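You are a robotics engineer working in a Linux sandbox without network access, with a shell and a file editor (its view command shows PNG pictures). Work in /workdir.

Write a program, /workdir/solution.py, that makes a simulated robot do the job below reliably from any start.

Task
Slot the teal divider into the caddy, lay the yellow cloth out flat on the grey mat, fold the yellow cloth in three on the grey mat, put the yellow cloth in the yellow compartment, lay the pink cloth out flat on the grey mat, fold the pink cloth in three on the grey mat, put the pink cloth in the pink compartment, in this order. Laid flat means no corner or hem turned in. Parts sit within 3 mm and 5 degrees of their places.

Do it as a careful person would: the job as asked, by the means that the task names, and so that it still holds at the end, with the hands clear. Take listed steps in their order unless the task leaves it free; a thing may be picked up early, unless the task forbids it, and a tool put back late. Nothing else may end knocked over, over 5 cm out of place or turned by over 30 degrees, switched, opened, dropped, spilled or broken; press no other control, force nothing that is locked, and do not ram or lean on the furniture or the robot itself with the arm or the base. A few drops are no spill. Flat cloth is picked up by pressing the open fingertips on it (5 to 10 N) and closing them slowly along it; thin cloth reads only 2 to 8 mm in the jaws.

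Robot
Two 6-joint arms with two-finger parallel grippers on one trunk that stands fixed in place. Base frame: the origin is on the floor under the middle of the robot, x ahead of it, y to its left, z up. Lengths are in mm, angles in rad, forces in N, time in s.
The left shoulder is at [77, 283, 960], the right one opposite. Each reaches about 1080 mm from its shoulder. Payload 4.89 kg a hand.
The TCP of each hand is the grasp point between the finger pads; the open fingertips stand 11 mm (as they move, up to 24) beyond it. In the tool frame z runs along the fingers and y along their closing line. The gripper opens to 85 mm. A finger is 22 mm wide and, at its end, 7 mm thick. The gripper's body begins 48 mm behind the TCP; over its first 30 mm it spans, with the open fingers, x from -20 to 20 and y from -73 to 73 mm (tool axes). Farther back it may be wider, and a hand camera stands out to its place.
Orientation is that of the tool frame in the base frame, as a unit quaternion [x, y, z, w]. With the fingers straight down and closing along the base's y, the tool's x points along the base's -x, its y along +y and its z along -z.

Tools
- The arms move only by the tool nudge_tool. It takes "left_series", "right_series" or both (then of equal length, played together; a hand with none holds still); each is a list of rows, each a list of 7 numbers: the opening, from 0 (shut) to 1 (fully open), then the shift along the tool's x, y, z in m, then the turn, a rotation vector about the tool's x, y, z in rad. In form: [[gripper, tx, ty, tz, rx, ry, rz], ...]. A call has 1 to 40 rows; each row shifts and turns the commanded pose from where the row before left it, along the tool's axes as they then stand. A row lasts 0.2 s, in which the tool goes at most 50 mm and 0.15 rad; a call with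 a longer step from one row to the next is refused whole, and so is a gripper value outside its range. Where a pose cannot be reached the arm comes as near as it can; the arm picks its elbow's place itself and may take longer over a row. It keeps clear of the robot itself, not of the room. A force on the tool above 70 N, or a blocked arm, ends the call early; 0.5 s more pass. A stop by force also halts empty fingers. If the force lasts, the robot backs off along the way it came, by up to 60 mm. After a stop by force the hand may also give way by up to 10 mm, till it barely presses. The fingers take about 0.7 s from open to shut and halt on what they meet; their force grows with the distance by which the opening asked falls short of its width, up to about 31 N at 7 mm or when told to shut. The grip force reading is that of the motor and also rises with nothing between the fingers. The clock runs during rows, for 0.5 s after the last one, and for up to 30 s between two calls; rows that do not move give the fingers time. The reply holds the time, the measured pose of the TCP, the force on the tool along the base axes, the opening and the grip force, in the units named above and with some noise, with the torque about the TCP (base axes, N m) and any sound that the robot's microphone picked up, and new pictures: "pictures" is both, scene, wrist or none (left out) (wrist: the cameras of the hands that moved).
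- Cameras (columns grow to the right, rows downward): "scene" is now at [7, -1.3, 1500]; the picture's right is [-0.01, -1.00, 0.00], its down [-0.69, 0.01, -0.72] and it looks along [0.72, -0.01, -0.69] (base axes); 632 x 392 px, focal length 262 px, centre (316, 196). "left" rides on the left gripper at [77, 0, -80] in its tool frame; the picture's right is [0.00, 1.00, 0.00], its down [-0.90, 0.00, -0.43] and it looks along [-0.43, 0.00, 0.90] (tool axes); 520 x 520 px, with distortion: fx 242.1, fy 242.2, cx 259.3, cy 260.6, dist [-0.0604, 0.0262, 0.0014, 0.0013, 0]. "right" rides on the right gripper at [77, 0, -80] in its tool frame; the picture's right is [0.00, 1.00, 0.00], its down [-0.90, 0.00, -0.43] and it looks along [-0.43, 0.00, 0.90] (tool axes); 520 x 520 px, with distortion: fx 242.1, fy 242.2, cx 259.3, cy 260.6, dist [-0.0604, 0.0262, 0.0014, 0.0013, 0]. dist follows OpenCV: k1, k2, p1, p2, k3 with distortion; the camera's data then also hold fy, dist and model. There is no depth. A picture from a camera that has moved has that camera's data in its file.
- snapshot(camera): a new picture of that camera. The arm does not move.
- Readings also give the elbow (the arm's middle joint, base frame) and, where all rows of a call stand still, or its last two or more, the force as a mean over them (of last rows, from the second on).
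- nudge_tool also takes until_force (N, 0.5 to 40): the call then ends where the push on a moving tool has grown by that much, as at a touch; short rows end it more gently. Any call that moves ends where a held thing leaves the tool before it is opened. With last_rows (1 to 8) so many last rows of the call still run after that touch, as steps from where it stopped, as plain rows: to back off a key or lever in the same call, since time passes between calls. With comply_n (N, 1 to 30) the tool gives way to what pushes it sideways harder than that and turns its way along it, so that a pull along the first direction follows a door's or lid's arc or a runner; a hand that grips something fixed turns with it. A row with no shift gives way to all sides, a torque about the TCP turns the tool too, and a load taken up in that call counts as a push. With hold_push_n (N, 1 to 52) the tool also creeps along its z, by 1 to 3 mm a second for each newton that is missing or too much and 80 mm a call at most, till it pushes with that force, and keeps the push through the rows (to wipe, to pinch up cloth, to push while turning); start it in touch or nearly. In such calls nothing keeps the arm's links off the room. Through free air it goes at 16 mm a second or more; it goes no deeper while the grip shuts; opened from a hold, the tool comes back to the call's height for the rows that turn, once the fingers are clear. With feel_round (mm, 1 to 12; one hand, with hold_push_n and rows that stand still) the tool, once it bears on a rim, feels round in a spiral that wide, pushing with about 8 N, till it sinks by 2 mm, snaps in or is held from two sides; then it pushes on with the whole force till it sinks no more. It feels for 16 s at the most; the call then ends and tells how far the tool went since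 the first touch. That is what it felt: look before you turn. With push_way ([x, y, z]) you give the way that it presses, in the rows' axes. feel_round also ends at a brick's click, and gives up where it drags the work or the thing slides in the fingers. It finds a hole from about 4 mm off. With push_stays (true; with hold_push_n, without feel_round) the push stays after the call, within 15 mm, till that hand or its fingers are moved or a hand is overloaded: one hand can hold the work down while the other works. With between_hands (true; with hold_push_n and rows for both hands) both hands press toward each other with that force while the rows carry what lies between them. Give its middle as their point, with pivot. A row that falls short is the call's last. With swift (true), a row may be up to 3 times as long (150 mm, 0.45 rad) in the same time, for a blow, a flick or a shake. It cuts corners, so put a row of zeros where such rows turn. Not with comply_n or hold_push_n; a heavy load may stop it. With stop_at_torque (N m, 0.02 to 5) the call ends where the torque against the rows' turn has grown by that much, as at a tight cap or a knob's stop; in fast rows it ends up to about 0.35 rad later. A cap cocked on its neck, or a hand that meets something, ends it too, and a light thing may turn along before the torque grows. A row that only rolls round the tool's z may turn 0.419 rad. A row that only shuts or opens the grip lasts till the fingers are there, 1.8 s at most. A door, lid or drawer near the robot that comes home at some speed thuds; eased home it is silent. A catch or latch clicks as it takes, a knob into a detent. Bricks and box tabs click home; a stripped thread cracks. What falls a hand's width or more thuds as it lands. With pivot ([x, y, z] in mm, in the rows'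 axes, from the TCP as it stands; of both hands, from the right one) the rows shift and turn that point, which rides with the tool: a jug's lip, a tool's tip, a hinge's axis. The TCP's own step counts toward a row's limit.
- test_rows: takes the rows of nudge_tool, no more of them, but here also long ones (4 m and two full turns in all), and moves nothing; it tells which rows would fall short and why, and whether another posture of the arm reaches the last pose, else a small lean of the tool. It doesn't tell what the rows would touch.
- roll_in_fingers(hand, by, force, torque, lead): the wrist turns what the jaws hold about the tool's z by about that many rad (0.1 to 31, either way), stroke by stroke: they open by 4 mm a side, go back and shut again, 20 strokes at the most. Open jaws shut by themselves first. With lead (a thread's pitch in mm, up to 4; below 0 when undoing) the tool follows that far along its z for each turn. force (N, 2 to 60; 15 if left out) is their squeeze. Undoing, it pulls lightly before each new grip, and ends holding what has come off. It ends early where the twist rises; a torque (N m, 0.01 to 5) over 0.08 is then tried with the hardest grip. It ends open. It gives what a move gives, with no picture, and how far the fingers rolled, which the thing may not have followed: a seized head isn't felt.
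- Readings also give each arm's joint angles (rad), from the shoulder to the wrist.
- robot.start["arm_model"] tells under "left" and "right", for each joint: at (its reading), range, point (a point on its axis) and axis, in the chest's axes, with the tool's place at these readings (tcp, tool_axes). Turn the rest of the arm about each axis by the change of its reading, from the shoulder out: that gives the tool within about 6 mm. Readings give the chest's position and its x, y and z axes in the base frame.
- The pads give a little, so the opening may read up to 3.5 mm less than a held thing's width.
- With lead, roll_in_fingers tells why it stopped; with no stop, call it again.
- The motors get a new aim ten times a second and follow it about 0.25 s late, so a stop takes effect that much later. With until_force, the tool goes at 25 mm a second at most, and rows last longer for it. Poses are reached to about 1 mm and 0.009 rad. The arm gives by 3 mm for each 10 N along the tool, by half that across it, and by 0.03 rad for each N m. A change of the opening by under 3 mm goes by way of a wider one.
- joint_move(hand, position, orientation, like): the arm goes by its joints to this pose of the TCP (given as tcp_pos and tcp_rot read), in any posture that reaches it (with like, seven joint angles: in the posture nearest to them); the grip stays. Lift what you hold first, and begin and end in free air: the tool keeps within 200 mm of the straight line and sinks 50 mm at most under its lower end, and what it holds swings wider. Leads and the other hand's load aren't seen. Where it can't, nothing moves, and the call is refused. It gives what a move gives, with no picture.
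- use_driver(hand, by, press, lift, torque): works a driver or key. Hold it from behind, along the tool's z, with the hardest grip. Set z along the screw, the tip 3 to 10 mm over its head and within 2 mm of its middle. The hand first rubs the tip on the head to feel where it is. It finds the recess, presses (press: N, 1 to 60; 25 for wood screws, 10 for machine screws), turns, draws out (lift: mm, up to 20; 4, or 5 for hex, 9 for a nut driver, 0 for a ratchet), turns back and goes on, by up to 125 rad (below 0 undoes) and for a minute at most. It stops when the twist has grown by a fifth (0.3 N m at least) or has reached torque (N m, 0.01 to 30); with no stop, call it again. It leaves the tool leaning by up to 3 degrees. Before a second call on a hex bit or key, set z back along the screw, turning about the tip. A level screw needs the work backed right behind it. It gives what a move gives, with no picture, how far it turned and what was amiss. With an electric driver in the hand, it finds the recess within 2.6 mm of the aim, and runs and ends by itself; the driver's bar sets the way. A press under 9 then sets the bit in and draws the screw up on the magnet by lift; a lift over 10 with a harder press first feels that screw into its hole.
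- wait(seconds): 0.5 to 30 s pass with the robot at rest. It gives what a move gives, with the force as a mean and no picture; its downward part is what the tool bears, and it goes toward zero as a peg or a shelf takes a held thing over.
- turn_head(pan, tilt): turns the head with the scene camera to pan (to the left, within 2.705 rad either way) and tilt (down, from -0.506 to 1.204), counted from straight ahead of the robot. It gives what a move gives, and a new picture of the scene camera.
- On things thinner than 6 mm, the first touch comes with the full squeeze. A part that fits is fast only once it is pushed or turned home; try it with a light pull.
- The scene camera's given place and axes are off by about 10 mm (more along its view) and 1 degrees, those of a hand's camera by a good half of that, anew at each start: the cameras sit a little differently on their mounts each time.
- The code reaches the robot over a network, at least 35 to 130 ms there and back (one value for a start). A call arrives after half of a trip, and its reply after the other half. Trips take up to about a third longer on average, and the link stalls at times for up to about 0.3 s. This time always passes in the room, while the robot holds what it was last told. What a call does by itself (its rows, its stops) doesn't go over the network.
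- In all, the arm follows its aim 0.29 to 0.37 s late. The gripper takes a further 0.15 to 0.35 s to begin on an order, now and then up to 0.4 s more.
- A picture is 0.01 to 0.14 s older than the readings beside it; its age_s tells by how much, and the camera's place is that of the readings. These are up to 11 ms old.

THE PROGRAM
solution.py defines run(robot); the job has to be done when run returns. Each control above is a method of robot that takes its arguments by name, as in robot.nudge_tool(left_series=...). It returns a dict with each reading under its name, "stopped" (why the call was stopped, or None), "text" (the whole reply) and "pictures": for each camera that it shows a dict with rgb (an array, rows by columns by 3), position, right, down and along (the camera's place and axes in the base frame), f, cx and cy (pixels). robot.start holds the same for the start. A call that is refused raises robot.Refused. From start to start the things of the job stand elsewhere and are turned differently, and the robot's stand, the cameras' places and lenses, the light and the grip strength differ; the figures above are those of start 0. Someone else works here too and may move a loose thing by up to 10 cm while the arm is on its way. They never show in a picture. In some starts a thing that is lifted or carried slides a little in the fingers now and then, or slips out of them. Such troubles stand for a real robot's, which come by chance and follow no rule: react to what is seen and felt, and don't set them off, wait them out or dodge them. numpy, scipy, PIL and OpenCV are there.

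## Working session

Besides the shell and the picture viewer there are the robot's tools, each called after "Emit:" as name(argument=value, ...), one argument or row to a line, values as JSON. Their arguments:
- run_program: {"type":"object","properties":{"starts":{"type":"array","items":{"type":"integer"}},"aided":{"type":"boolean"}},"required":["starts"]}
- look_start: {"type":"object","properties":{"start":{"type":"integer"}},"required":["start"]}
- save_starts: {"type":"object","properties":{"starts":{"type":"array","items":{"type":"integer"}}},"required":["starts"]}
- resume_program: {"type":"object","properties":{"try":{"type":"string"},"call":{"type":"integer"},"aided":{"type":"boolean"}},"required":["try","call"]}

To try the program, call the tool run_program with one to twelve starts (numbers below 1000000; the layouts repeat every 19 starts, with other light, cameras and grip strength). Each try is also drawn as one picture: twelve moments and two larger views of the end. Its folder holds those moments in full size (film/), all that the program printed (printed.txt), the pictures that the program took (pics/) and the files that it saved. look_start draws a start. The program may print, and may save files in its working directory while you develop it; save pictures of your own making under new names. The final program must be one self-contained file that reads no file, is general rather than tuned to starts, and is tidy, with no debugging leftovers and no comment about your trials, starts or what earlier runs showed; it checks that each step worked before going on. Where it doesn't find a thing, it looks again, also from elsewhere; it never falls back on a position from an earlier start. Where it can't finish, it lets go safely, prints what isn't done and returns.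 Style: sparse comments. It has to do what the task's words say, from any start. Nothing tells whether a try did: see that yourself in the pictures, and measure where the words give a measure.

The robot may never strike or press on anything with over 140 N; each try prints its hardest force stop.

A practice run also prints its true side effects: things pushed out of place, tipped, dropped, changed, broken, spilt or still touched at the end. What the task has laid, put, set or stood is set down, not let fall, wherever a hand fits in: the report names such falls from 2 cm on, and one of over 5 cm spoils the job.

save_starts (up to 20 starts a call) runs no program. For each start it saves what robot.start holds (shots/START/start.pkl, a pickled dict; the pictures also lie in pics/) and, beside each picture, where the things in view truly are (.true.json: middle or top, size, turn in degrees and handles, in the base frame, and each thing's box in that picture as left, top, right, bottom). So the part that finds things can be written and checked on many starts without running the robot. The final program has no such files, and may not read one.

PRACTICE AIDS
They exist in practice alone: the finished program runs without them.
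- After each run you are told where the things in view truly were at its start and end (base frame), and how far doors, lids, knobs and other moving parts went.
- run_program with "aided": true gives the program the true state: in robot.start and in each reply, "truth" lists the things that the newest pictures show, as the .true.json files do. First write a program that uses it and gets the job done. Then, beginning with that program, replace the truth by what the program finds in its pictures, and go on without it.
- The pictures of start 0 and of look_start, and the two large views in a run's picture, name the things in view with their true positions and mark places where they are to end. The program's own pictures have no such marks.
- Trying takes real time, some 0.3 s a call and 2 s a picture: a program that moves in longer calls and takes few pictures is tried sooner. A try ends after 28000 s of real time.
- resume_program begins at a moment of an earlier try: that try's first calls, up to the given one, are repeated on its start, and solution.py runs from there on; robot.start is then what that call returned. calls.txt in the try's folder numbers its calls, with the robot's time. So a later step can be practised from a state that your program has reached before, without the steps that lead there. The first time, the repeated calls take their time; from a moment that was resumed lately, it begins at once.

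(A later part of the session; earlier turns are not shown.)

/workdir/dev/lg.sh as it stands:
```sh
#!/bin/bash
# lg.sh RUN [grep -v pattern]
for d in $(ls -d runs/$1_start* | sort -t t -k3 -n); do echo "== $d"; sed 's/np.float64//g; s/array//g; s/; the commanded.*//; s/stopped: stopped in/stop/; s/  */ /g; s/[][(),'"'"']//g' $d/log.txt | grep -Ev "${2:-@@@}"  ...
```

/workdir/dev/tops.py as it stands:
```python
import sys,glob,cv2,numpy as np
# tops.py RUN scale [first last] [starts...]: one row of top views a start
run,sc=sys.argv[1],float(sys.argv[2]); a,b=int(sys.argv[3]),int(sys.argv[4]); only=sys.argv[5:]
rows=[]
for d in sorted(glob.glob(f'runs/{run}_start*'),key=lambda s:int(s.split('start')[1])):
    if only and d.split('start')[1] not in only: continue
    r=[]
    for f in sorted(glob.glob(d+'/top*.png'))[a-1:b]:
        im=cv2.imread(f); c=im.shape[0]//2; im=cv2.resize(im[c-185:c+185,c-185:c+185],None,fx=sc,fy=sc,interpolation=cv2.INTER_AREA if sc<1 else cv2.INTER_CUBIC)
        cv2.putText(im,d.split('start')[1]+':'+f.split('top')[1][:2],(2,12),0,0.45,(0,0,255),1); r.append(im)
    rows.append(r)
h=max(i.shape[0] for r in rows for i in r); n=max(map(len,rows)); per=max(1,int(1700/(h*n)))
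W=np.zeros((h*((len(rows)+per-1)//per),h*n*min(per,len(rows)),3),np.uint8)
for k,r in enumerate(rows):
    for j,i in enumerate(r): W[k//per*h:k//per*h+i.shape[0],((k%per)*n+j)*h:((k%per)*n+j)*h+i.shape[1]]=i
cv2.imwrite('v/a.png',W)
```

Emit:
run_program(
  starts=[0,12,7,1,5,8,4,6,14,2,16,13],
  aided=true,
)

```text
start 0: the program ran to its end; ended at 189 s after 94 calls; force stops 0; side effects: none; picture: runs/019_start0/film.png
truly, at the start (base frame, mm): caddy divider middle [1021.0, -112.0, 768.0], turned -69.0 degrees; yellow cloth middle [703.0, 300.0, 756.0]; grey mat top [760.0, -25.0, 742.0], turned -90.0 degrees; yellow compartment top [765.0, -285.0, 745.0], turned -90.0 degrees; pink cloth middle [877.0, 318.0, 757.0]; pink compartment top [765.0, -415.0, 745.0], turned -90.0 degrees; tin middle [715.0, 470.0, 749.0], turned -78.0 degrees; wash tub middle [792.0, 311.0, 757.0], turned -85.0 degrees; ring cutter middle [815.0, 470.0, 750.0], turned -90.0 degrees; pink box right front ear middle [689.0, 568.0, 741.0], turned to -0.0 degrees (shut 90.0, open 0.0); pink box right side middle [791.0, 568.0, 741.0], turned to 0.0 degrees (shut 90.0, open 0.0); cloth caddy middle [765.0, -350.0, 760.0], turned -90.0 degrees; pink box right back ear middle [893.0, 568.0, 741.0], turned to 0.0 degrees (shut 90.0, open 0.0)
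truly, at the end (base frame, mm): caddy divider middle [1021.0, -112.0, 768.0], turned -69.0 degrees; yellow cloth middle [768.0, -285.0, 754.0]; grey mat top [760.0, -25.0, 742.0], turned -90.0 degrees; yellow compartment top [770.0, -285.0, 745.0], turned -90.0 degrees; pink cloth middle [875.0, 317.0, 757.0]; pink compartment top [769.0, -415.0, 745.0], turned -90.0 degrees; cloth caddy middle [770.0, -350.0, 760.0], turned -90.0 degrees; divider rest middle [1021.0, -112.0, 749.0], turned -69.0 degrees; tin middle [715.0, 470.0, 749.0], turned -78.0 degrees; pink box right front ear middle [689.0, 568.0, 741.0], turned to -0.0 degrees (shut 90.0, open 0.0); pink box inner wall middle [633.0, 680.0, 741.0], turned to -0.0 degrees (shut 90.0, open 0.0); pink box wall top middle [661.0, 680.0, 741.0], turned to -0.0 degrees (shut 90.0, open 0.0); pink box front wall middle [690.0, 680.0, 741.0], turned to -0.0 degrees (shut 90.0, open 0.0); ring cutter middle [815.0, 470.0, 750.0], turned -90.0 degrees; wash tub middle [792.0, 311.0, 757.0], turned -85.0 degrees
truly, parts that move: pink box right front ear turns from 90 (shut) to 0 (open) degrees: -0 at the start, -0 to -0 on the way, -0 at the end; pink box right side turns from 90 (shut) to 0 (open) degrees: 0 at the start, 0 to 0 on the way, 0 at the end; pink box right back ear turns from 90 (shut) to 0 (open) degrees: 0 at the start, 0 to 0 on the way, 0 at the end; pink box inner wall turns from 90 (shut) to 0 (open) degrees: -0 at the start, -0 to -0 on the way, -0 at the end; pink box wall top turns from 90 (shut) to 0 (open) degrees: -0 at the start, -0 to -0 on the way, -0 at the end; pink box front wall turns from 90 (shut) to 0 (open) degrees: -0 at the start, -0 to -0 on the way, -0 at the end; pink box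 right lid wing turns from 90 (shut) to 0 (open) degrees: 0 at the start, 0 to 0 on the way, 0 at the end

start 12: the program ran to its end; ended at 208 s after 103 calls; force stops 0; side effects: none; picture: runs/019_start12/film.png
truly, at the start (base frame, mm): caddy divider middle [958.0, 84.0, 768.0], turned -84.0 degrees; yellow cloth middle [685.0, 377.0, 756.0]; grey mat top [710.0, 75.0, 742.0], turned -90.0 degrees; yellow compartment top [715.0, -185.0, 745.0], turned -90.0 degrees; pink cloth middle [859.0, 370.0, 757.0]; pink compartment top [715.0, -315.0, 745.0], turned -90.0 degrees; cloth caddy middle [715.0, -250.0, 760.0], turned -90.0 degrees; wash tub middle [774.0, 375.0, 757.0], turned -93.0 degrees; tin middle [665.0, 570.0, 749.0], turned -78.0 degrees; ring cutter middle [765.0, 570.0, 750.0], turned -90.0 degrees; pink box right front ear middle [639.0, 668.0, 741.0], turned to -0.0 degrees (shut 90.0, open 0.0)
truly, at the end (base frame, mm): caddy divider middle [958.0, 84.0, 768.0], turned -84.0 degrees; yellow cloth middle [726.0, -155.0, 758.0]; grey mat top [710.0, 75.0, 742.0], turned -90.0 degrees; yellow compartment top [717.0, -185.0, 745.0], turned -90.0 degrees; pink cloth middle [857.0, 370.0, 757.0]; pink compartment top [716.0, -315.0, 745.0], turned -90.0 degrees; cloth caddy middle [716.0, -250.0, 760.0], turned -90.0 degrees; tin middle [665.0, 570.0, 749.0], turned -78.0 degrees; divider rest middle [958.0, 84.0, 749.0], turned -84.0 degrees; pink box right front ear middle [639.0, 668.0, 741.0], turned to -0.0 degrees (shut 90.0, open 0.0); wash tub middle [774.0, 375.0, 757.0], turned -93.0 degrees; ring cutter middle [765.0, 570.0, 750.0], turned -90.0 degrees
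truly, parts that move: pink box right front ear turns from 90 (shut) to 0 (open) degrees: -0 at the start, -0 to -0 on the way, -0 at the end; pink box right side turns from 90 (shut) to 0 (open) degrees: 0 at the start, 0 to 0 on the way, 0 at the end; pink box right back ear turns from 90 (shut) to 0 (open) degrees: 0 at the start, 0 to 0 on the way, 0 at the end; pink box right lid wing turns from 90 (shut) to 0 (open) degrees: 0 at the start, 0 to 0 on the way, 0 at the end; pink box front wall turns from 90 (shut) to 0 (open) degrees: -0 at the start, -0 to -0 on the way, -0 at the end; pink box wall top turns from 90 (shut) to 0 (open) degrees: -0 at the start, -0 to -0 on the way, -0 at the end; pink box inner wall turns from 90 (shut) to 0 (open) degrees: -0 at the start, -0 to -0 on the way, -0 at the end

start 7: the program ran to its end; ended at 191 s after 95 calls; force stops 0; side effects: none; picture: runs/019_start7/film.png
truly, at the start (base frame, mm): caddy divider middle [950.0, -119.0, 768.0], turned -103.0 degrees; yellow cloth middle [742.0, 307.0, 756.0]; grey mat top [710.0, -25.0, 742.0], turned -90.0 degrees; yellow compartment top [715.0, -285.0, 745.0], turned -90.0 degrees; pink cloth middle [907.0, 250.0, 757.0]; pink compartment top [715.0, -415.0, 745.0], turned -90.0 degrees; wash tub middle [827.0, 280.0, 757.0], turned -110.0 degrees; tin middle [665.0, 470.0, 749.0], turned -78.0 degrees; cloth caddy middle [715.0, -350.0, 760.0], turned -90.0 degrees; ring cutter middle [765.0, 470.0, 750.0], turned -90.0 degrees
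truly, at the end (base frame, mm): caddy divider middle [950.0, -119.0, 768.0], turned -103.0 degrees; yellow cloth middle [784.0, -271.0, 757.0]; grey mat top [710.0, -25.0, 742.0], turned -90.0 degrees; yellow compartment top [745.0, -281.0, 745.0], turned -92.0 degrees; pink cloth middle [905.0, 251.0, 757.0]; pink compartment top [741.0, -411.0, 745.0], turned -92.0 degrees; cloth caddy middle [743.0, -346.0, 760.0], turned -92.0 degrees; divider rest middle [950.0, -119.0, 749.0], turned -103.0 degrees; tin middle [665.0, 470.0, 749.0], turned -78.0 degrees; pink box right front ear middle [639.0, 568.0, 741.0], turned to -0.0 degrees (shut 90.0, open 0.0); pink box inner wall middle [583.0, 680.0, 741.0], turned to -0.0 degrees (shut 90.0, open 0.0); pink box wall top middle [611.0, 680.0, 741.0], turned to -0.0 degrees (shut 90.0, open 0.0); ring cutter middle [765.0, 470.0, 750.0], turned -90.0 degrees; pink box front wall middle [640.0, 680.0, 741.0], turned to -0.0 degrees (shut 90.0, open 0.0); pink box right side middle [741.0, 568.0, 741.0], turned to 0.0 degrees (shut 90.0, open 0.0)
truly, parts that move: pink box right front ear turns from 90 (shut) to 0 (open) degrees: -0 at the start, -0 to -0 on the way, -0 at the end; pink box inner wall turns from 90 (shut) to 0 (open) degrees: -0 at the start, -0 to -0 on the way, -0 at the end; pink box wall top turns from 90 (shut) to 0 (open) degrees: -0 at the start, -0 to -0 on the way, -0 at the end; pink box front wall turns from 90 (shut) to 0 (open) degrees: -0 at the start, -0 to -0 on the way, -0 at the end; pink box right side turns from 90 (shut) to 0 (open) degrees: 0 at the start, 0 to 0 on the way, 0 at the end; pink box right back ear turns from 90 (shut) to 0 (open) degrees: 0 at the start, 0 to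 0 on the way, 0 at the end; pink box right lid wing turns from 90 (shut) to 0 (open) degrees: 0 at the start, 0 to 0 on the way, 0 at the end; pink box back wall turns from 90 (shut) to 0 (open) degrees: -0 at the start, -0 to -0 on the way, -0 at the end

start 1: the program ran to its end; ended at 180 s after 94 calls; force stops 0; side effects: none; picture: runs/019_start1/film.png
truly, at the start (base frame, mm): caddy divider middle [904.0, -158.0, 768.0], turned -101.0 degrees; yellow cloth middle [596.0, 238.0, 756.0]; grey mat top [660.0, -75.0, 742.0], turned -90.0 degrees; yellow compartment top [665.0, -335.0, 745.0], turned -90.0 degrees; pink cloth middle [769.0, 218.0, 757.0]; pink compartment top [665.0, -465.0, 745.0], turned -90.0 degrees; cloth caddy middle [665.0, -400.0, 760.0], turned -90.0 degrees; wash tub middle [685.0, 230.0, 757.0], turned -97.0 degrees; tin middle [615.0, 420.0, 749.0], turned -78.0 degrees; ring cutter middle [715.0, 420.0, 750.0], turned -90.0 degrees; pink box right front ear middle [589.0, 518.0, 741.0], turned to -0.0 degrees (shut 90.0, open 0.0); pink box right side middle [691.0, 518.0, 741.0], turned to 0.0 degrees (shut 90.0, open 0.0); pink box right back ear middle [793.0, 518.0, 741.0], turned to 0.0 degrees (shut 90.0, open 0.0)
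truly, at the end (base frame, mm): caddy divider middle [904.0, -158.0, 768.0], turned -101.0 degrees; yellow cloth middle [686.0, -344.0, 755.0]; grey mat top [660.0, -75.0, 742.0], turned -90.0 degrees; yellow compartment top [676.0, -333.0, 745.0], turned -91.0 degrees; pink cloth middle [767.0, 218.0, 757.0]; pink compartment top [674.0, -463.0, 745.0], turned -91.0 degrees; cloth caddy middle [675.0, -398.0, 760.0], turned -91.0 degrees; tin middle [615.0, 420.0, 749.0], turned -78.0 degrees; pink box right front ear middle [589.0, 518.0, 741.0], turned to -0.0 degrees (shut 90.0, open 0.0); divider rest middle [904.0, -158.0, 749.0], turned -101.0 degrees; pink box inner wall middle [533.0, 630.0, 741.0], turned to -0.0 degrees (shut 90.0, open 0.0); pink box wall top middle [561.0, 630.0, 741.0], turned to -0.0 degrees (shut 90.0, open 0.0); pink box front wall middle [590.0, 630.0, 741.0], turned to -0.0 degrees (shut 90.0, open 0.0); ring cutter middle [715.0, 420.0, 750.0], turned -90.0 degrees; pink box right side middle [691.0, 518.0, 741.0], turned to 0.0 degrees (shut 90.0, open 0.0); pink box middle [691.0, 630.0, 741.0], turned -90.0 degrees
truly, parts that move: pink box right front ear turns from 90 (shut) to 0 (open) degrees: -0 at the start, -0 to -0 on the way, -0 at the end; pink box right side turns from 90 (shut) to 0 (open) degrees: 0 at the start, 0 to 0 on the way, 0 at the end; pink box right back ear turns from 90 (shut) to 0 (open) degrees: 0 at the start, 0 to 0 on the way, 0 at the end; pink box inner wall turns from 90 (shut) to 0 (open) degrees: -0 at the start, -0 to -0 on the way, -0 at the end; pink box wall top turns from 90 (shut) to 0 (open) degrees: -0 at the start, -0 to -0 on the way, -0 at the end; pink box front wall turns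 from 90 (shut) to 0 (open) degrees: -0 at the start, -0 to -0 on the way, -0 at the end; pink box right lid wing turns from 90 (shut) to 0 (open) degrees: 0 at the start, 0 to 0 on the way, 0 at the end; pink box left front ear turns from 90 (shut) to 0 (open) degrees: -0 at the start, -0 to -0 on the way, -0 at the end

start 5: the program ran to its end; ended at 188 s after 93 calls; force stops 0; side effects: none; picture: runs/019_start5/film.png
truly, at the start (base frame, mm): caddy divider middle [898.0, -115.0, 768.0], turned -71.0 degrees; yellow cloth middle [608.0, 331.0, 756.0]; grey mat top [660.0, 25.0, 742.0], turned -90.0 degrees; yellow compartment top [665.0, -235.0, 745.0], turned -90.0 degrees; pink cloth middle [781.0, 349.0, 757.0]; pink compartment top [665.0, -365.0, 745.0], turned -90.0 degrees; cloth caddy middle [665.0, -300.0, 760.0], turned -90.0 degrees; wash tub middle [696.0, 342.0, 757.0], turned -85.0 degrees; tin middle [615.0, 520.0, 749.0], turned -78.0 degrees; divider rest middle [898.0, -115.0, 749.0], turned -71.0 degrees
truly, at the end (base frame, mm): caddy divider middle [898.0, -115.0, 768.0], turned -71.0 degrees; yellow cloth middle [659.0, -218.0, 765.0]; grey mat top [660.0, 25.0, 742.0], turned -90.0 degrees; yellow compartment top [679.0, -232.0, 745.0], turned -91.0 degrees; pink cloth middle [779.0, 348.0, 757.0]; pink compartment top [676.0, -362.0, 745.0], turned -91.0 degrees; cloth caddy middle [677.0, -297.0, 760.0], turned -91.0 degrees; divider rest middle [898.0, -115.0, 749.0], turned -71.0 degrees; tin middle [615.0, 520.0, 749.0], turned -78.0 degrees; pink box right front ear middle [589.0, 618.0, 741.0], turned to -0.0 degrees (shut 90.0, open 0.0); wash tub middle [696.0, 342.0, 757.0], turned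 -85.0 degrees; ring cutter middle [715.0, 520.0, 750.0], turned -90.0 degrees; pink box right side middle [691.0, 618.0, 741.0], turned to 0.0 degrees (shut 90.0, open 0.0); pink box inner wall middle [533.0, 730.0, 741.0], turned to -0.0 degrees (shut 90.0, open 0.0); pink box wall top middle [561.0, 730.0, 741.0], turned to -0.0 degrees (shut 90.0, open 0.0); pink box front wall middle [590.0, 730.0, 741.0], turned to -0.0 degrees (shut 90.0, open 0.0)
truly, parts that move: pink box right front ear turns from 90 (shut) to 0 (open) degrees: -0 at the start, -0 to -0 on the way, -0 at the end; pink box right side turns from 90 (shut) to 0 (open) degrees: 0 at the start, 0 to 0 on the way, 0 at the end; pink box inner wall turns from 90 (shut) to 0 (open) degrees: -0 at the start, -0 to -0 on the way, -0 at the end; pink box wall top turns from 90 (shut) to 0 (open) degrees: -0 at the start, -0 to -0 on the way, -0 at the end; pink box front wall turns from 90 (shut) to 0 (open) degrees: -0 at the start, -0 to -0 on the way, -0 at the end; pink box right back ear turns from 90 (shut) to 0 (open) degrees: 0 at the start, 0 to 0 on the way, 0 at the end; pink box right lid wing turns from 90 (shut) to 0 (open) degrees: 0 at the start, 0 to 0 on the way, 0 at the end

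start 8: the program ran to its end; ended at 180 s after 89 calls; force stops 0; side effects: none; picture: runs/019_start8/film.png
truly, at the start (base frame, mm): caddy divider middle [850.0, -88.0, 768.0], turned -95.0 degrees; yellow cloth middle [639.0, 259.0, 756.0]; grey mat top [610.0, -75.0, 742.0], turned -90.0 degrees; yellow compartment top [615.0, -335.0, 745.0], turned -90.0 degrees; pink cloth middle [810.0, 223.0, 757.0]; pink compartment top [615.0, -465.0, 745.0], turned -90.0 degrees; wash tub middle [726.0, 243.0, 757.0], turned -103.0 degrees; cloth caddy middle [615.0, -400.0, 760.0], turned -90.0 degrees; ring cutter middle [665.0, 420.0, 750.0], turned -90.0 degrees; tin middle [565.0, 420.0, 749.0], turned -78.0 degrees; pink box right side middle [641.0, 518.0, 741.0], turned to 0.0 degrees (shut 90.0, open 0.0); pink box right back ear middle [743.0, 518.0, 741.0], turned to 0.0 degrees (shut 90.0, open 0.0); pink box right front ear middle [539.0, 518.0, 741.0], turned to -0.0 degrees (shut 90.0, open 0.0)
truly, at the end (base frame, mm): caddy divider middle [850.0, -88.0, 768.0], turned -95.0 degrees; yellow cloth middle [632.0, -336.0, 757.0]; grey mat top [610.0, -75.0, 742.0], turned -90.0 degrees; yellow compartment top [615.0, -335.0, 745.0], turned -90.0 degrees; pink cloth middle [808.0, 223.0, 757.0]; pink compartment top [615.0, -465.0, 745.0], turned -90.0 degrees; cloth caddy middle [615.0, -400.0, 760.0], turned -90.0 degrees; tin middle [565.0, 420.0, 749.0], turned -78.0 degrees; pink box right front ear middle [539.0, 518.0, 741.0], turned to -0.0 degrees (shut 90.0, open 0.0); ring cutter middle [665.0, 420.0, 750.0], turned -90.0 degrees; pink box right side middle [641.0, 518.0, 741.0], turned to 0.0 degrees (shut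 90.0, open 0.0); pink box inner wall middle [483.0, 630.0, 741.0], turned to -0.0 degrees (shut 90.0, open 0.0); pink box wall top middle [511.0, 630.0, 741.0], turned to -0.0 degrees (shut 90.0, open 0.0); pink box front wall middle [540.0, 630.0, 741.0], turned to -0.0 degrees (shut 90.0, open 0.0); pink box middle [641.0, 630.0, 741.0], turned -90.0 degrees; divider rest middle [850.0, -88.0, 749.0], turned -95.0 degrees
truly, parts that move: pink box right side turns from 90 (shut) to 0 (open) degrees: 0 at the start, 0 to 0 on the way, 0 at the end; pink box right back ear turns from 90 (shut) to 0 (open) degrees: 0 at the start, 0 to 0 on the way, 0 at the end; pink box right front ear turns from 90 (shut) to 0 (open) degrees: -0 at the start, -0 to -0 on the way, -0 at the end; pink box inner wall turns from 90 (shut) to 0 (open) degrees: -0 at the start, -0 to -0 on the way, -0 at the end; pink box wall top turns from 90 (shut) to 0 (open) degrees: -0 at the start, -0 to -0 on the way, -0 at the end; pink box front wall turns from 90 (shut) to 0 (open) degrees: -0 at the start, -0 to -0 on the way, -0 at the end; pink box right lid wing turns from 90 (shut) to 0 (open) degrees: 0 at the start, 0 to 0 on the way, 0 at the end; pink box back wall turns from 90 (shut) to 0 (open) degrees: -0 at the start, -0 to -0 on the way, -0 at the end

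start 4: the program ran to its end; ended at 192 s after 95 calls; force stops 0; side effects: none; picture: runs/019_start4/film.png
truly, at the start (base frame, mm): caddy divider middle [845.0, -176.0, 768.0], turned -98.0 degrees; yellow cloth middle [555.0, 252.0, 756.0]; grey mat top [610.0, -75.0, 742.0], turned -90.0 degrees; yellow compartment top [615.0, -335.0, 745.0], turned -90.0 degrees; pink cloth middle [729.0, 261.0, 757.0]; pink compartment top [615.0, -465.0, 745.0], turned -90.0 degrees; wash tub middle [644.0, 258.0, 757.0], turned -88.0 degrees; ring cutter middle [665.0, 420.0, 750.0], turned -90.0 degrees; tin middle [565.0, 420.0, 749.0], turned -78.0 degrees; pink box right side middle [641.0, 518.0, 741.0], turned to 0.0 degrees (shut 90.0, open 0.0); pink box right back ear middle [743.0, 518.0, 741.0], turned to 0.0 degrees (shut 90.0, open 0.0); cloth caddy middle [615.0, -400.0, 760.0], turned -90.0 degrees; pink box right front ear middle [539.0, 518.0, 741.0], turned to -0.0 degrees (shut 90.0, open 0.0); pink box right lid wing middle [843.0, 529.0, 741.0], turned to 0.0 degrees (shut 90.0, open 0.0); divider rest middle [845.0, -176.0, 749.0], turned -98.0 degrees; pink box middle [641.0, 630.0, 741.0], turned -90.0 degrees
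truly, at the end (base frame, mm): caddy divider middle [845.0, -176.0, 768.0], turned -98.0 degrees; yellow cloth middle [555.0, 252.0, 756.0]; grey mat top [610.0, -75.0, 742.0], turned -90.0 degrees; yellow compartment top [615.0, -335.0, 745.0], turned -90.0 degrees; pink cloth middle [597.0, -485.0, 757.0]; pink compartment top [615.0, -465.0, 745.0], turned -90.0 degrees; cloth caddy middle [615.0, -400.0, 760.0], turned -90.0 degrees; tin middle [565.0, 420.0, 749.0], turned -78.0 degrees; pink box right front ear middle [539.0, 518.0, 741.0], turned to -0.0 degrees (shut 90.0, open 0.0); ring cutter middle [665.0, 420.0, 750.0], turned -90.0 degrees; pink box right side middle [641.0, 518.0, 741.0], turned to 0.0 degrees (shut 90.0, open 0.0); pink box inner wall middle [483.0, 630.0, 741.0], turned to -0.0 degrees (shut 90.0, open 0.0); pink box wall top middle [511.0, 630.0, 741.0], turned to -0.0 degrees (shut 90.0, open 0.0); pink box front wall middle [540.0, 630.0, 741.0], turned to -0.0 degrees (shut 90.0, open 0.0); wash tub middle [644.0, 258.0, 757.0], turned -88.0 degrees; folded teal t-shirt middle [546.0, -806.0, 770.0], turned -89.0 degrees
truly, parts that move: pink box right side turns from 90 (shut) to 0 (open) degrees: 0 at the start, 0 to 0 on the way, 0 at the end; pink box right back ear turns from 90 (shut) to 0 (open) degrees: 0 at the start, 0 to 0 on the way, 0 at the end; pink box right front ear turns from 90 (shut) to 0 (open) degrees: -0 at the start, -0 to -0 on the way, -0 at the end; pink box right lid wing turns from 90 (shut) to 0 (open) degrees: 0 at the start, 0 to 0 on the way, 0 at the end; pink box inner wall turns from 90 (shut) to 0 (open) degrees: -0 at the start, -0 to -0 on the way, -0 at the end; pink box wall top turns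 from 90 (shut) to 0 (open) degrees: -0 at the start, -0 to -0 on the way, -0 at the end; pink box front wall turns from 90 (shut) to 0 (open) degrees: -0 at the start, -0 to -0 on the way, -0 at the end; pink box back wall turns from 90 (shut) to 0 (open) degrees: -0 at the start, -0 to -0 on the way, -0 at the end

start 6: the program ran to its end; ended at 180 s after 93 calls; force stops 0; side effects: none; picture: runs/019_start6/film.png
truly, at the start (base frame, mm): caddy divider middle [908.0, -57.0, 768.0], turned -78.0 degrees; yellow cloth middle [661.0, 314.0, 756.0]; grey mat top [660.0, -25.0, 742.0], turned -90.0 degrees; yellow compartment top [665.0, -285.0, 745.0], turned -90.0 degrees; pink cloth middle [831.0, 275.0, 757.0]; pink compartment top [665.0, -415.0, 745.0], turned -90.0 degrees; tin middle [615.0, 470.0, 749.0], turned -78.0 degrees; wash tub middle [748.0, 296.0, 757.0], turned -104.0 degrees; ring cutter middle [715.0, 470.0, 750.0], turned -90.0 degrees; cloth caddy middle [665.0, -350.0, 760.0], turned -90.0 degrees; pink box right side middle [691.0, 568.0, 741.0], turned to 0.0 degrees (shut 90.0, open 0.0); pink box right front ear middle [589.0, 568.0, 741.0], turned to -0.0 degrees (shut 90.0, open 0.0); pink box right back ear middle [793.0, 568.0, 741.0], turned to 0.0 degrees (shut 90.0, open 0.0)
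truly, at the end (base frame, mm): caddy divider middle [908.0, -57.0, 768.0], turned -78.0 degrees; yellow cloth middle [661.0, 314.0, 756.0]; grey mat top [660.0, -25.0, 742.0], turned -90.0 degrees; yellow compartment top [665.0, -285.0, 745.0], turned -90.0 degrees; pink cloth middle [668.0, -442.0, 762.0]; pink compartment top [665.0, -415.0, 745.0], turned -90.0 degrees; cloth caddy middle [665.0, -350.0, 760.0], turned -90.0 degrees; tin middle [615.0, 470.0, 749.0], turned -78.0 degrees; pink box right front ear middle [589.0, 568.0, 741.0], turned to -0.0 degrees (shut 90.0, open 0.0); ring cutter middle [715.0, 470.0, 750.0], turned -90.0 degrees; folded teal t-shirt middle [596.0, -756.0, 770.0], turned -89.0 degrees; pink box inner wall middle [533.0, 680.0, 741.0], turned to -0.0 degrees (shut 90.0, open 0.0); pink box right side middle [691.0, 568.0, 741.0], turned to 0.0 degrees (shut 90.0, open 0.0); pink box wall top middle [561.0, 680.0, 741.0], turned to -0.0 degrees (shut 90.0, open 0.0); pink box front wall middle [590.0, 680.0, 741.0], turned to -0.0 degrees (shut 90.0, open 0.0); folded teal t-shirt middle [593.0, -765.0, 750.0], turned -91.0 degrees
truly, parts that move: pink box right side turns from 90 (shut) to 0 (open) degrees: 0 at the start, 0 to 0 on the way, 0 at the end; pink box right front ear turns from 90 (shut) to 0 (open) degrees: -0 at the start, -0 to -0 on the way, -0 at the end; pink box right back ear turns from 90 (shut) to 0 (open) degrees: 0 at the start, 0 to 0 on the way, 0 at the end; pink box inner wall turns from 90 (shut) to 0 (open) degrees: -0 at the start, -0 to -0 on the way, -0 at the end; pink box wall top turns from 90 (shut) to 0 (open) degrees: -0 at the start, -0 to -0 on the way, -0 at the end; pink box front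 wall turns from 90 (shut) to 0 (open) degrees: -0 at the start, -0 to -0 on the way, -0 at the end; pink box right lid wing turns from 90 (shut) to 0 (open) degrees: 0 at the start, 0 to 0 on the way, 0 at the end; pink box back wall turns from 90 (shut) to 0 (open) degrees: -0 at the start, -0 to -0 on the way, -0 at the end

start 14: the program ran to its end; ended at 188 s after 93 calls; force stops 0; side effects: none; picture: runs/019_start14/film.png
truly, at the start (base frame, mm): caddy divider middle [961.0, -185.0, 768.0], turned -109.0 degrees; yellow cloth middle [633.0, 209.0, 756.0]; grey mat top [710.0, -75.0, 742.0], turned -90.0 degrees; yellow compartment top [715.0, -335.0, 745.0], turned -90.0 degrees; pink cloth middle [807.0, 207.0, 757.0]; pink compartment top [715.0, -465.0, 745.0], turned -90.0 degrees; cloth caddy middle [715.0, -400.0, 760.0], turned -90.0 degrees; wash tub middle [722.0, 210.0, 757.0], turned -91.0 degrees; tin middle [665.0, 420.0, 749.0], turned -78.0 degrees; ring cutter middle [765.0, 420.0, 750.0], turned -90.0 degrees; pink box right front ear middle [639.0, 518.0, 741.0], turned to -0.0 degrees (shut 90.0, open 0.0); pink box right side middle [741.0, 518.0, 741.0], turned to 0.0 degrees (shut 90.0, open 0.0); divider rest middle [961.0, -185.0, 749.0], turned -109.0 degrees
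truly, at the end (base frame, mm): caddy divider middle [961.0, -185.0, 768.0], turned -109.0 degrees; yellow cloth middle [634.0, 209.0, 756.0]; grey mat top [710.0, -75.0, 742.0], turned -90.0 degrees; yellow compartment top [715.0, -335.0, 745.0], turned -90.0 degrees; pink cloth middle [669.0, -464.0, 754.0]; pink compartment top [715.0, -465.0, 745.0], turned -90.0 degrees; cloth caddy middle [715.0, -400.0, 760.0], turned -90.0 degrees; tin middle [665.0, 420.0, 749.0], turned -78.0 degrees; pink box right front ear middle [639.0, 518.0, 741.0], turned to -0.0 degrees (shut 90.0, open 0.0); pink box inner wall middle [583.0, 630.0, 741.0], turned to -0.0 degrees (shut 90.0, open 0.0); pink box wall top middle [611.0, 630.0, 741.0], turned to -0.0 degrees (shut 90.0, open 0.0); pink box front wall middle [640.0, 630.0, 741.0], turned to -0.0 degrees (shut 90.0, open 0.0); folded teal t-shirt middle [646.0, -806.0, 770.0], turned -89.0 degrees; pink box right side middle [741.0, 518.0, 741.0], turned to 0.0 degrees (shut 90.0, open 0.0); ring cutter middle [765.0, 420.0, 750.0], turned -90.0 degrees; divider rest middle [961.0, -185.0, 749.0], turned -109.0 degrees
truly, parts that move: pink box right front ear turns from 90 (shut) to 0 (open) degrees: -0 at the start, -0 to -0 on the way, -0 at the end; pink box right side turns from 90 (shut) to 0 (open) degrees: 0 at the start, 0 to 0 on the way, 0 at the end; pink box inner wall turns from 90 (shut) to 0 (open) degrees: -0 at the start, -0 to -0 on the way, -0 at the end; pink box wall top turns from 90 (shut) to 0 (open) degrees: -0 at the start, -0 to -0 on the way, -0 at the end; pink box front wall turns from 90 (shut) to 0 (open) degrees: -0 at the start, -0 to -0 on the way, -0 at the end; pink box right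 back ear turns from 90 (shut) to 0 (open) degrees: 0 at the start, 0 to 0 on the way, 0 at the end; pink box right lid wing turns from 90 (shut) to 0 (open) degrees: 0 at the start, 0 to 0 on the way, 0 at the end; pink box back wall turns from 90 (shut) to 0 (open) degrees: -0 at the start, -0 to -0 on the way, -0 at the end

start 2: the program ran to its end; ended at 190 s after 95 calls; force stops 0; side effects: none; picture: runs/019_start2/film.png
truly, at the start (base frame, mm): caddy divider middle [1006.0, -160.0, 768.0], turned -91.0 degrees; yellow cloth middle [709.0, 200.0, 756.0]; grey mat top [760.0, -125.0, 742.0], turned -90.0 degrees; yellow compartment top [765.0, -385.0, 745.0], turned -90.0 degrees; pink cloth middle [882.0, 183.0, 757.0]; pink compartment top [765.0, -515.0, 745.0], turned -90.0 degrees; cloth caddy middle [765.0, -450.0, 760.0], turned -90.0 degrees; wash tub middle [798.0, 194.0, 757.0], turned -96.0 degrees; tin middle [715.0, 370.0, 749.0], turned -78.0 degrees
truly, at the end (base frame, mm): caddy divider middle [1006.0, -160.0, 768.0], turned -91.0 degrees; yellow cloth middle [709.0, 201.0, 756.0]; grey mat top [760.0, -125.0, 742.0], turned -90.0 degrees; yellow compartment top [765.0, -385.0, 745.0], turned -90.0 degrees; pink cloth middle [790.0, -471.0, 756.0]; pink compartment top [765.0, -515.0, 745.0], turned -90.0 degrees; cloth caddy middle [765.0, -450.0, 760.0], turned -90.0 degrees; pink box inner wall middle [633.0, 580.0, 741.0], turned to -0.0 degrees (shut 90.0, open 0.0); pink box right front ear middle [689.0, 468.0, 741.0], turned to -0.0 degrees (shut 90.0, open 0.0); pink box wall top middle [661.0, 580.0, 741.0], turned to -0.0 degrees (shut 90.0, open 0.0); tin middle [715.0, 370.0, 749.0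], turned -78.0 degrees; pink box front wall middle [690.0, 580.0, 741.0], turned to -0.0 degrees (shut 90.0, open 0.0); folded teal t-shirt middle [696.0, -855.0, 770.0], turned -89.0 degrees; pink box right side middle [791.0, 468.0, 741.0], turned to 0.0 degrees (shut 90.0, open 0.0); divider rest middle [1006.0, -160.0, 749.0], turned -91.0 degrees
truly, parts that move: pink box inner wall turns from 90 (shut) to 0 (open) degrees: -0 at the start, -0 to -0 on the way, -0 at the end; pink box right front ear turns from 90 (shut) to 0 (open) degrees: -0 at the start, -0 to -0 on the way, -0 at the end; pink box wall top turns from 90 (shut) to 0 (open) degrees: -0 at the start, -0 to -0 on the way, -0 at the end; pink box front wall turns from 90 (shut) to 0 (open) degrees: -0 at the start, -0 to -0 on the way, -0 at the end; pink box right side turns from 90 (shut) to 0 (open) degrees: 0 at the start, 0 to 0 on the way, 0 at the end; pink box right back ear turns from 90 (shut) to 0 (open) degrees: 0 at the start, 0 to 0 on the way, 0 at the end; pink box right lid wing turns from 90 (shut) to 0 (open) degrees: 0 at the start, 0 to 0 on the way, 0 at the end; pink box back wall turns from 90 (shut) to 0 (open) degrees: -0 at the start, -0 to -0 on the way, -0 at the end

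start 16: the program ran to its end; ended at 185 s after 94 calls; force stops 0; side effects: none; picture: runs/019_start16/film.png
truly, at the start (base frame, mm): caddy divider middle [843.0, -91.0, 768.0], turned -87.0 degrees; yellow cloth middle [616.0, 233.0, 756.0]; grey mat top [610.0, -75.0, 742.0], turned -90.0 degrees; yellow compartment top [615.0, -335.0, 745.0], turned -90.0 degrees; pink cloth middle [788.0, 262.0, 757.0]; pink compartment top [615.0, -465.0, 745.0], turned -90.0 degrees; wash tub middle [704.0, 250.0, 757.0], turned -81.0 degrees; cloth caddy middle [615.0, -400.0, 760.0], turned -90.0 degrees; ring cutter middle [665.0, 420.0, 750.0], turned -90.0 degrees; divider rest middle [843.0, -91.0, 749.0], turned -87.0 degrees; tin middle [565.0, 420.0, 749.0], turned -78.0 degrees; pink box right side middle [641.0, 518.0, 741.0], turned to 0.0 degrees (shut 90.0, open 0.0); pink box right back ear middle [743.0, 518.0, 741.0], turned to 0.0 degrees (shut 90.0, open 0.0); pink box right front ear middle [539.0, 518.0, 741.0], turned to -0.0 degrees (shut 90.0, open 0.0); pink box right lid wing middle [843.0, 529.0, 741.0], turned to 0.0 degrees (shut 90.0, open 0.0)
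truly, at the end (base frame, mm): caddy divider middle [843.0, -91.0, 768.0], turned -87.0 degrees; yellow cloth middle [617.0, 234.0, 756.0]; grey mat top [610.0, -75.0, 742.0], turned -90.0 degrees; yellow compartment top [615.0, -335.0, 745.0], turned -90.0 degrees; pink cloth middle [656.0, -450.0, 758.0]; pink compartment top [615.0, -465.0, 745.0], turned -90.0 degrees; cloth caddy middle [615.0, -400.0, 760.0], turned -90.0 degrees; tin middle [565.0, 420.0, 749.0], turned -78.0 degrees; pink box right front ear middle [539.0, 518.0, 741.0], turned to -0.0 degrees (shut 90.0, open 0.0); ring cutter middle [665.0, 420.0, 750.0], turned -90.0 degrees; pink box right side middle [641.0, 518.0, 741.0], turned to 0.0 degrees (shut 90.0, open 0.0); pink box inner wall middle [483.0, 630.0, 741.0], turned to -0.0 degrees (shut 90.0, open 0.0); pink box wall top middle [511.0, 630.0, 741.0], turned to -0.0 degrees (shut 90.0, open 0.0); pink box front wall middle [540.0, 630.0, 741.0], turned to -0.0 degrees (shut 90.0, open 0.0); pink box middle [641.0, 630.0, 741.0], turned -90.0 degrees; pink box right back ear middle [743.0, 518.0, 741.0], turned to 0.0 degrees (shut 90.0, open 0.0)
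truly, parts that move: pink box right side turns from 90 (shut) to 0 (open) degrees: 0 at the start, 0 to 0 on the way, 0 at the end; pink box right back ear turns from 90 (shut) to 0 (open) degrees: 0 at the start, 0 to 0 on the way, 0 at the end; pink box right front ear turns from 90 (shut) to 0 (open) degrees: -0 at the start, -0 to -0 on the way, -0 at the end; pink box right lid wing turns from 90 (shut) to 0 (open) degrees: 0 at the start, 0 to 0 on the way, 0 at the end; pink box inner wall turns from 90 (shut) to 0 (open) degrees: -0 at the start, -0 to -0 on the way, -0 at the end; pink box wall top turns from 90 (shut) to 0 (open) degrees: -0 at the start, -0 to -0 on the way, -0 at the end; pink box front wall turns from 90 (shut) to 0 (open) degrees: -0 at the start, -0 to -0 on the way, -0 at the end; pink box lid turns from 90 (shut) to 0 (open) degrees: 0 at the start, 0 to 0 on the way, 0 at the end

start 13: the program ran to its end; ended at 190 s after 93 calls; force stops 0; side effects: none; picture: runs/019_start13/film.png
truly, at the start (base frame, mm): caddy divider middle [880.0, -11.0, 768.0], turned -95.0 degrees; yellow cloth middle [648.0, 277.0, 756.0]; grey mat top [660.0, -25.0, 742.0], turned -90.0 degrees; yellow compartment top [665.0, -285.0, 745.0], turned -90.0 degrees; pink cloth middle [818.0, 314.0, 757.0]; pink compartment top [665.0, -415.0, 745.0], turned -90.0 degrees; cloth caddy middle [665.0, -350.0, 760.0], turned -90.0 degrees; wash tub middle [734.0, 298.0, 757.0], turned -79.0 degrees; ring cutter middle [715.0, 470.0, 750.0], turned -90.0 degrees; tin middle [615.0, 470.0, 749.0], turned -78.0 degrees; pink box right side middle [691.0, 568.0, 741.0], turned to 0.0 degrees (shut 90.0, open 0.0); pink box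 right front ear middle [589.0, 568.0, 741.0], turned to -0.0 degrees (shut 90.0, open 0.0); pink box right back ear middle [793.0, 568.0, 741.0], turned to 0.0 degrees (shut 90.0, open 0.0); divider rest middle [880.0, -11.0, 749.0], turned -95.0 degrees; pink box right lid wing middle [893.0, 579.0, 741.0], turned to 0.0 degrees (shut 90.0, open 0.0); pink box middle [691.0, 680.0, 741.0], turned -90.0 degrees
truly, at the end (base frame, mm): caddy divider middle [880.0, -11.0, 768.0], turned -95.0 degrees; yellow cloth middle [648.0, 277.0, 756.0]; grey mat top [660.0, -25.0, 742.0], turned -90.0 degrees; yellow compartment top [665.0, -285.0, 745.0], turned -90.0 degrees; pink cloth middle [668.0, -427.0, 755.0]; pink compartment top [665.0, -415.0, 745.0], turned -90.0 degrees; cloth caddy middle [665.0, -350.0, 760.0], turned -90.0 degrees; tin middle [615.0, 470.0, 749.0], turned -78.0 degrees; pink box right front ear middle [589.0, 568.0, 741.0], turned to -0.0 degrees (shut 90.0, open 0.0); ring cutter middle [715.0, 470.0, 750.0], turned -90.0 degrees; pink box inner wall middle [533.0, 680.0, 741.0], turned to -0.0 degrees (shut 90.0, open 0.0); pink box right side middle [691.0, 568.0, 741.0], turned to 0.0 degrees (shut 90.0, open 0.0); pink box wall top middle [561.0, 680.0, 741.0], turned to -0.0 degrees (shut 90.0, open 0.0); pink box front wall middle [590.0, 680.0, 741.0], turned to -0.0 degrees (shut 90.0, open 0.0); wash tub middle [734.0, 298.0, 757.0], turned -79.0 degrees; folded teal t-shirt middle [596.0, -756.0, 770.0], turned -89.0 degrees
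truly, parts that move: pink box right side turns from 90 (shut) to 0 (open) degrees: 0 at the start, 0 to 0 on the way, 0 at the end; pink box right front ear turns from 90 (shut) to 0 (open) degrees: -0 at the start, -0 to -0 on the way, -0 at the end; pink box right back ear turns from 90 (shut) to 0 (open) degrees: 0 at the start, 0 to 0 on the way, 0 at the end; pink box right lid wing turns from 90 (shut) to 0 (open) degrees: 0 at the start, 0 to 0 on the way, 0 at the end; pink box inner wall turns from 90 (shut) to 0 (open) degrees: -0 at the start, -0 to -0 on the way, -0 at the end; pink box wall top turns from 90 (shut) to 0 (open) degrees: -0 at the start, -0 to -0 on the way, -0 at the end; pink box front wall turns from 90 (shut) to 0 (open) degrees: -0 at the start, -0 to -0 on the way, -0 at the end; pink box lid turns from 90 (shut) to 0 (open) degrees: 0 at the start, 0 to 0 on the way, 0 at the end
```

```bash
cd /workdir; dev/lg.sh 019 'calib|take|touch|unmoved|stop row|fit_caddy' 130; python3 dev/tops.py 019 0.75 2 7 0 4 7 8 14
```

```text
== runs/019_start0
 0.0 VARIANT yellow 0 P 60 45 6 1 60
 41.3 SHEET 1 -52. 329. 6 size 194. 190. side 173 sq 0.8 0.84 0.95 0.93 ends 175. 186. top 46.0
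 56.9 pinched left 2.3 right 2.0
 65.2 span 180.14
 82.6 SHEET 2  32. -26. 4 size 259. 270. side 251 sq 0.97 0.97 0.77 0.91 ends 254. 249. top 16.0
 98.5 SHEET 3 -5. -7. -1 size 265. 268. side 254 sq 0.97 0.92 0.91 0.92 ends 260. 244. top 12.0
 114.1 SHEET 4 13. -8. 0 size 263. 269. side 255 sq 0.97 0.93 0.81 0.89 ends 257. 260. top 5.0
 127.7 pinched left 1.9 right 0.0
 136.2 pinched right 2.1
 148.3 SHEET 5 -62. -5. 0 size 103. 275. side 158 sq 0.95 0.96 0.72 0.91 ends 262. 263. top 16.0
 164.0 pinched right 2.8
 188.8 CADDY 84 -40 76 50 -150 50 -140 -45 33.0
== runs/019_start1
 0.0 VARIANT yellow 0 20 0 25 60 0 6 1 50
 41.0 SHEET 1 -58. 313. -6 size 192. 188. side 172 sq 0.79 0.85 0.96 0.93 ends 173. 186. top 46.0
 54.1 pinched left 2.1 right 1.7
 61.4 span 187.43
 77.9 SHEET 2  0. -13. 3 size 260. 260. side 249 sq 0.98 0.96 0.82 0.92 ends 248. 244. top 11.0
 91.0 pinched left 2.2 right 2.0
 96.4 span 232.52
 114.1 SHEET 3 -20. 4. 2 size 238. 266. side 240 sq 0.9 0.94 0.89 0.91 ends 249. 252. top 22.0
 127.7 pinched left 2.4 right 1.8
 140.2 SHEET 4 -88. 1. 0 size  91. 275. side 145 sq 0.84 0.88 0.73 0.97 ends 247. 252. top 25.0
 155.5 pinched right 6.7
 180.2 CADDY 87 44 -142 50 -129 -27 95 -48 34.0
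== runs/019_start2
 0.0 VARIANT pink 20 14 45 20 60 45 6 2 50
 41.6 SHEET 1 136. 308. -5 size 191. 189. side 169 sq 0.96 0.97 0.77 0.85 ends 161. 149. top 44.0
 55.1 pinched left 8.7 right 2.7
 62.8 span 152.48
 79.8 SHEET 2 -24. -21. -1 size 215. 233. side 205 sq 0.8 0.95 0.96 0.88 ends 229. 201. top 32.0
 92.8 pinched left 1.9 right 1.9
 99.4 span 228.65
 116.7 SHEET 3  9. -4. 1 size 241. 273. side 245 sq 0.96 0.96 0.93 0.92 ends 252. 258. top 19.0
 130.2 pinched left 0.0 right 1.7
 139.3 pinched left 2.7
 151.4 SHEET 4 -60. -6. 5 size  90. 268. side 146 sq 0.93 0.91 0.85 0.93 ends 251. 254. top 25.0
 165.6 pinched left 3.4 right 2.5
 171.4 carried False 2.8 2.5  20.9 -67.54 0. 
 172.7 lowered False
 190.3 CADDY 95 -25 123 38 -115 65 -104 -21 57.0
== runs/019_start4
 0.0 VARIANT pink 0 P 60 45 6 1 50
 44.2 SHEET 1 127. 340. 4 size 188. 193. side 170 sq 0.97 0.96 0.78 0.88 ends 161. 153. top 44.0
 57.5 pinched left 1.9 right 2.6
 65.8 span 170.03
 84.1 SHEET 2 -27. -21. -4 size 259. 247. side 231 sq 0.9 0.96 0.95 0.89 ends 231. 246. top 25.0
 100.5 SHEET 3  -9. -16. 0 size 260. 259. side 236 sq 0.93 0.96 0.96 0.88 ends 234. 258. top 21.0
 115.6 SHEET 4 -27. -4. -1 size 258. 262. side 247 sq 0.94 0.95 0.96 0.88 ends 249. 260. top 16.0
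 129.1 pinched left 0.0 right 1.6
 138.5 pinched left 1.8
 150.6 SHEET 5 -111. -5. 1 size  98. 285. side 150 sq 0.82 0.95 0.84 0.88 ends 250. 269. top 25.0
 166.2 pinched right 8.7
 192.3 CADDY 101 -17 92 49 -153 13 -134 -22 58.0
== runs/019_start5
 0.0 VARIANT yellow 20 14 0 20 60 30 6 1 60
 44.6 SHEET 1 -48. 307. 6 size 194. 190. side 173 sq 0.79 0.85 0.96 0.93 ends 174. 187. top 46.0
 58.3 pinched left 2.2 right 1.9
 65.7 span 187.13
 84.1 SHEET 2  22. -12. 0 size 243. 265. side 243 sq 0.98 0.96 0.95 0.92 ends 258. 255. top 15.0
 97.4 pinched left 1.9 right 1.6
 103.3 span 232.04
 121.0 SHEET 3 -12. 2. 1 size 248. 265. side 243 sq 0.89 0.93 0.94 0.95 ends 252. 254. top 21.0
 135.0 pinched left 1.9 right 2.0
 146.6 SHEET 4 -90. -3. 1 size  98. 274. side 151 sq 0.9 0.94 0.85 0.96 ends 249. 262. top 21.0
 162.8 pinched right 7.0
 188.1 CADDY 102 31 -119 90 -98 -47 51 -50 62.0
== runs/019_start6
 0.0 VARIANT pink 20 20 45 20 60 30 6 2 60
 41.5 SHEET 1 180. 299. -12 size 189. 194. side 171 sq 0.97 0.97 0.82 0.88 ends 161. 153. top 44.0
 54.9 pinched left 1.7 right 7.9
 62.3 span 144.92
 80.2 SHEET 2 -31. -22. -8 size 243. 235. side 209 sq 0.77 0.95 0.94 0.89 ends 225. 192. top 29.0
 92.6 pinched left 2.0 right 1.6
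 97.9 span 168.0
 115.5 SHEET 3  6. -24. -3 size 243. 267. side 235 sq 0.96 0.96 0.74 0.93 ends 243. 273. top 17.0
 128.2 pinched left 1.5 right 1.9
 138.9 SHEET 4 -56. -14. 12 size 159. 275. side 178 sq 0.9 0.93 0.75 0.92 ends 265. 211. top 34.0
 153.6 pinched left 3.8 right 1.9
 159.2 carried True 3.8 1.9  0.83 -36.68 0. 
 163.4 lowered True
 179.5 CADDY 98 -24 59 67 -104 37 -91 -32 57.0
== runs/019_start7
 0.0 VARIANT yellow 20 P 45 45 6 2 50
 43.9 SHEET 1  41. 332. -19 size 193. 189. side 172 sq 0.79 0.83 0.95 0.94 ends 174. 186. top 46.0
 57.4 pinched left 2.0 right 1.4
 66.5 span 176.35
 84.8 SHEET 2  31. -17. 1 size 254. 268. side 247 sq 0.97 0.95 0.9 0.85 ends 260. 240. top 15.0
 101.0 SHEET 3 -3. -5. -1 size 267. 267. side 255 sq 0.96 0.95 0.92 0.87 ends 259. 246. top 10.0
 115.7 SHEET 4 10. -5. -1 size 266. 269. side 257 sq 0.97 0.95 0.95 0.89 ends 258. 259. top 5.0
 128.7 pinched left 0.0 right 1.8
 137.3 pinched left 1.9
 149.0 SHEET 5 -66. -2. 0 size 105. 281. side 161 sq 0.84 0.95 0.88 0.88 ends 261. 270. top 16.0
 162.9 pinched left 2.5 right 2.5
 167.6 carried True 1.8 2.5  -0. -35. 0.
 171.8 lowered False
 190.6 CADDY 163 88 -95 106 -96 1 129 -34 41.0
== runs/019_start8
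 0.0 VARIANT yellow 20 P 70 45 6 2 60
 41.0 SHEET 1  36. 335. -12 size 193. 189. side 173 sq 0.79 0.84 0.96 0.94 ends 174. 187. top 46.0
 54.6 pinched left 1.9 right 2.2
 63.2 span 192.49
 83.1 SHEET 2  34. -11. 0 size 255. 264. side 246 sq 0.97 0.95 0.97 0.89 ends 259. 232. top 12.0
 98.6 SHEET 3  1. -5. -1 size 264. 267. side 253 sq 0.96 0.94 0.94 0.92 ends 260. 242. top 13.0
 114.0 SHEET 4 14. -4. -1 size 267. 268. side 255 sq 0.96 0.95 0.95 0.88 ends 259. 257. top 6.0
 127.2 pinched left 2.1 right 2.0
 139.8 SHEET 5 -61. 0. -3 size 105. 279. side 161 sq 0.87 0.96 0.87 0.87 ends 259. 267. top 19.0
 154.2 pinched left 2.9 right 2.9
 159.3 carried True 2.9 2.9  -0. -35. 0.
 163.9 lowered False
 180.2 CADDY 85 -34 70 67 -130 76 -95 -39 52.0
== runs/019_start12
 0.0 VARIANT yellow 20 14 45 20 60 45 6 2 60
 45.1 SHEET 1 -17. 304. -3 size 192. 187. side 172 sq 0.79 0.83 0.96 0.93 ends 174. 185. top 46.0
 58.8 pinched left 2.1 right 1.9
 67.4 span 176.19
 85.8 SHEET 2  21. -27. 5 size 245. 268. side 240 sq 0.97 0.95 0.83 0.87 ends 258. 238. top 21.0
 99.6 pinched left 2.1 right 0.0
 108.5 pinched right 1.6
 114.0 span 231.47
 131.8 SHEET 3 -10. -3. 0 size 242. 269. side 244 sq 0.93 0.94 0.93 0.89 ends 252. 248. top 20.0
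 145.4 pinched left 0.0 right 1.9
 154.3 pinched left 1.8
 166.1 SHEET 4 -91. -4. 0 size 101. 286. side 150 sq 0.85 0.94 0.86 0.9  ends 238. 284. top 27.0
 181.3 pinched left 3.1 right 2.0
 185.8 carried True 2.6 2.2  -0.25 -35. 0. 
 190.2 lowered False
 208.2 CADDY 120 -21 116 81 -136 87 -90 -27 41.0
== runs/019_start13
 0.0 VARIANT pink 20 14 20 20 70 45 6 1 70
 44.2 SHEET 1 165. 344. 13 size 187. 189. side 169 sq 0.97 0.96 0.79 0.87 ends 160. 149. top 44.0
 58.5 pinched left 2.2 right 1.8
 66.2 span 132.42
 84.9 SHEET 2 -25. -37. -17 size 233. 216. side 198 sq 0.78 0.94 0.96 0.91 ends 190. 159. top 30.0
 98.0 pinched left 1.9 right 2.7
 104.4 span 176.45
 121.5 SHEET 3  13. -18. -2 size 245. 251. side 231 sq 0.91 0.97 0.81 0.95 ends 217. 207. top 21.0
 135.2 pinched left 2.0 right 1.9
 147.1 SHEET 4 -50. -19. -4 size 111. 257. side 155 sq 0.79 0.96 0.77 0.96 ends 226. 253. top 29.0
 163.7 pinched right 8.3
 189.5 CADDY 96 -17 70 57 -129 16 -121 -63 35.0
== runs/019_start14
 0.0 VARIANT pink 20 P 45 45 6 1 60
 42.9 SHEET 1 109. 281. 0 size 187. 191. side 170 sq 0.96 0.97 0.81 0.89 ends 162. 155. top 44.0
 56.2 pinched left 1.8 right 2.0
 63.6 span 160.94
 80.6 SHEET 2 -47. -13. -3 size 220. 254. side 217 sq 0.9 0.94 0.97 0.92 ends 209. 247. top 26.0
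 95.9 SHEET 3 -26. -2. 0 size 253. 273. side 242 sq 0.94 0.97 0.97 0.85 ends 214. 263. top 24.0
 111.1 SHEET 4 -39. -2. -1 size 258. 272. side 254 sq 0.96 0.96 0.96 0.88 ends 256. 259. top 5.0
 124.7 pinched left 2.2 right 0.0
 133.6 pinched right 2.5
 145.6 SHEET 5 -116. -3. -1 size  96. 276. side 151 sq 0.88 0.97 0.88 0.89 ends 256. 270. top 30.0
 161.8 pinched right 6.7
 188.3 CADDY 92 17 -197 78 -157 -50 77 -27 50.0
== runs/019_start16
 0.0 VARIANT pink 0 10 30 15 60 0 6 2 60
 41.9 SHEET 1 183. 340. 10 size 184. 190. side 169 sq 0.96 0.96 0.8 0.88 ends 159. 149. top 44.0
 57.2 pinched left 2.0 right 2.3
 64.9 span 151.3
 82.1 SHEET 2 -27. -28. -16 size 256. 230. side 215 sq 0.86 0.96 0.94 0.92 ends 214. 176. top 31.0
 95.3 pinched left 2.1 right 2.3
 101.8 span 173.85
 118.8 SHEET 3  24. -36. 5 size 255. 260. side 237 sq 0.96 0.96 0.94 0.9  ends 246. 218. top 24.0
 131.7 pinched left 2.0 right 1.5
 143.9 SHEET 4 -49. -45. 4 size 104. 268. side 155 sq 0.83 0.97 0.83 0.94 ends 249. 262. top 24.0
 159.0 pinched left 2.3 right 2.4
 164.4 carried True 2.3 2.4  1.28 -36.71 0. 
 169.0 lowered False
 185.0 CADDY 93 -28 91 51 -124 48 -84 -35 46.0
```

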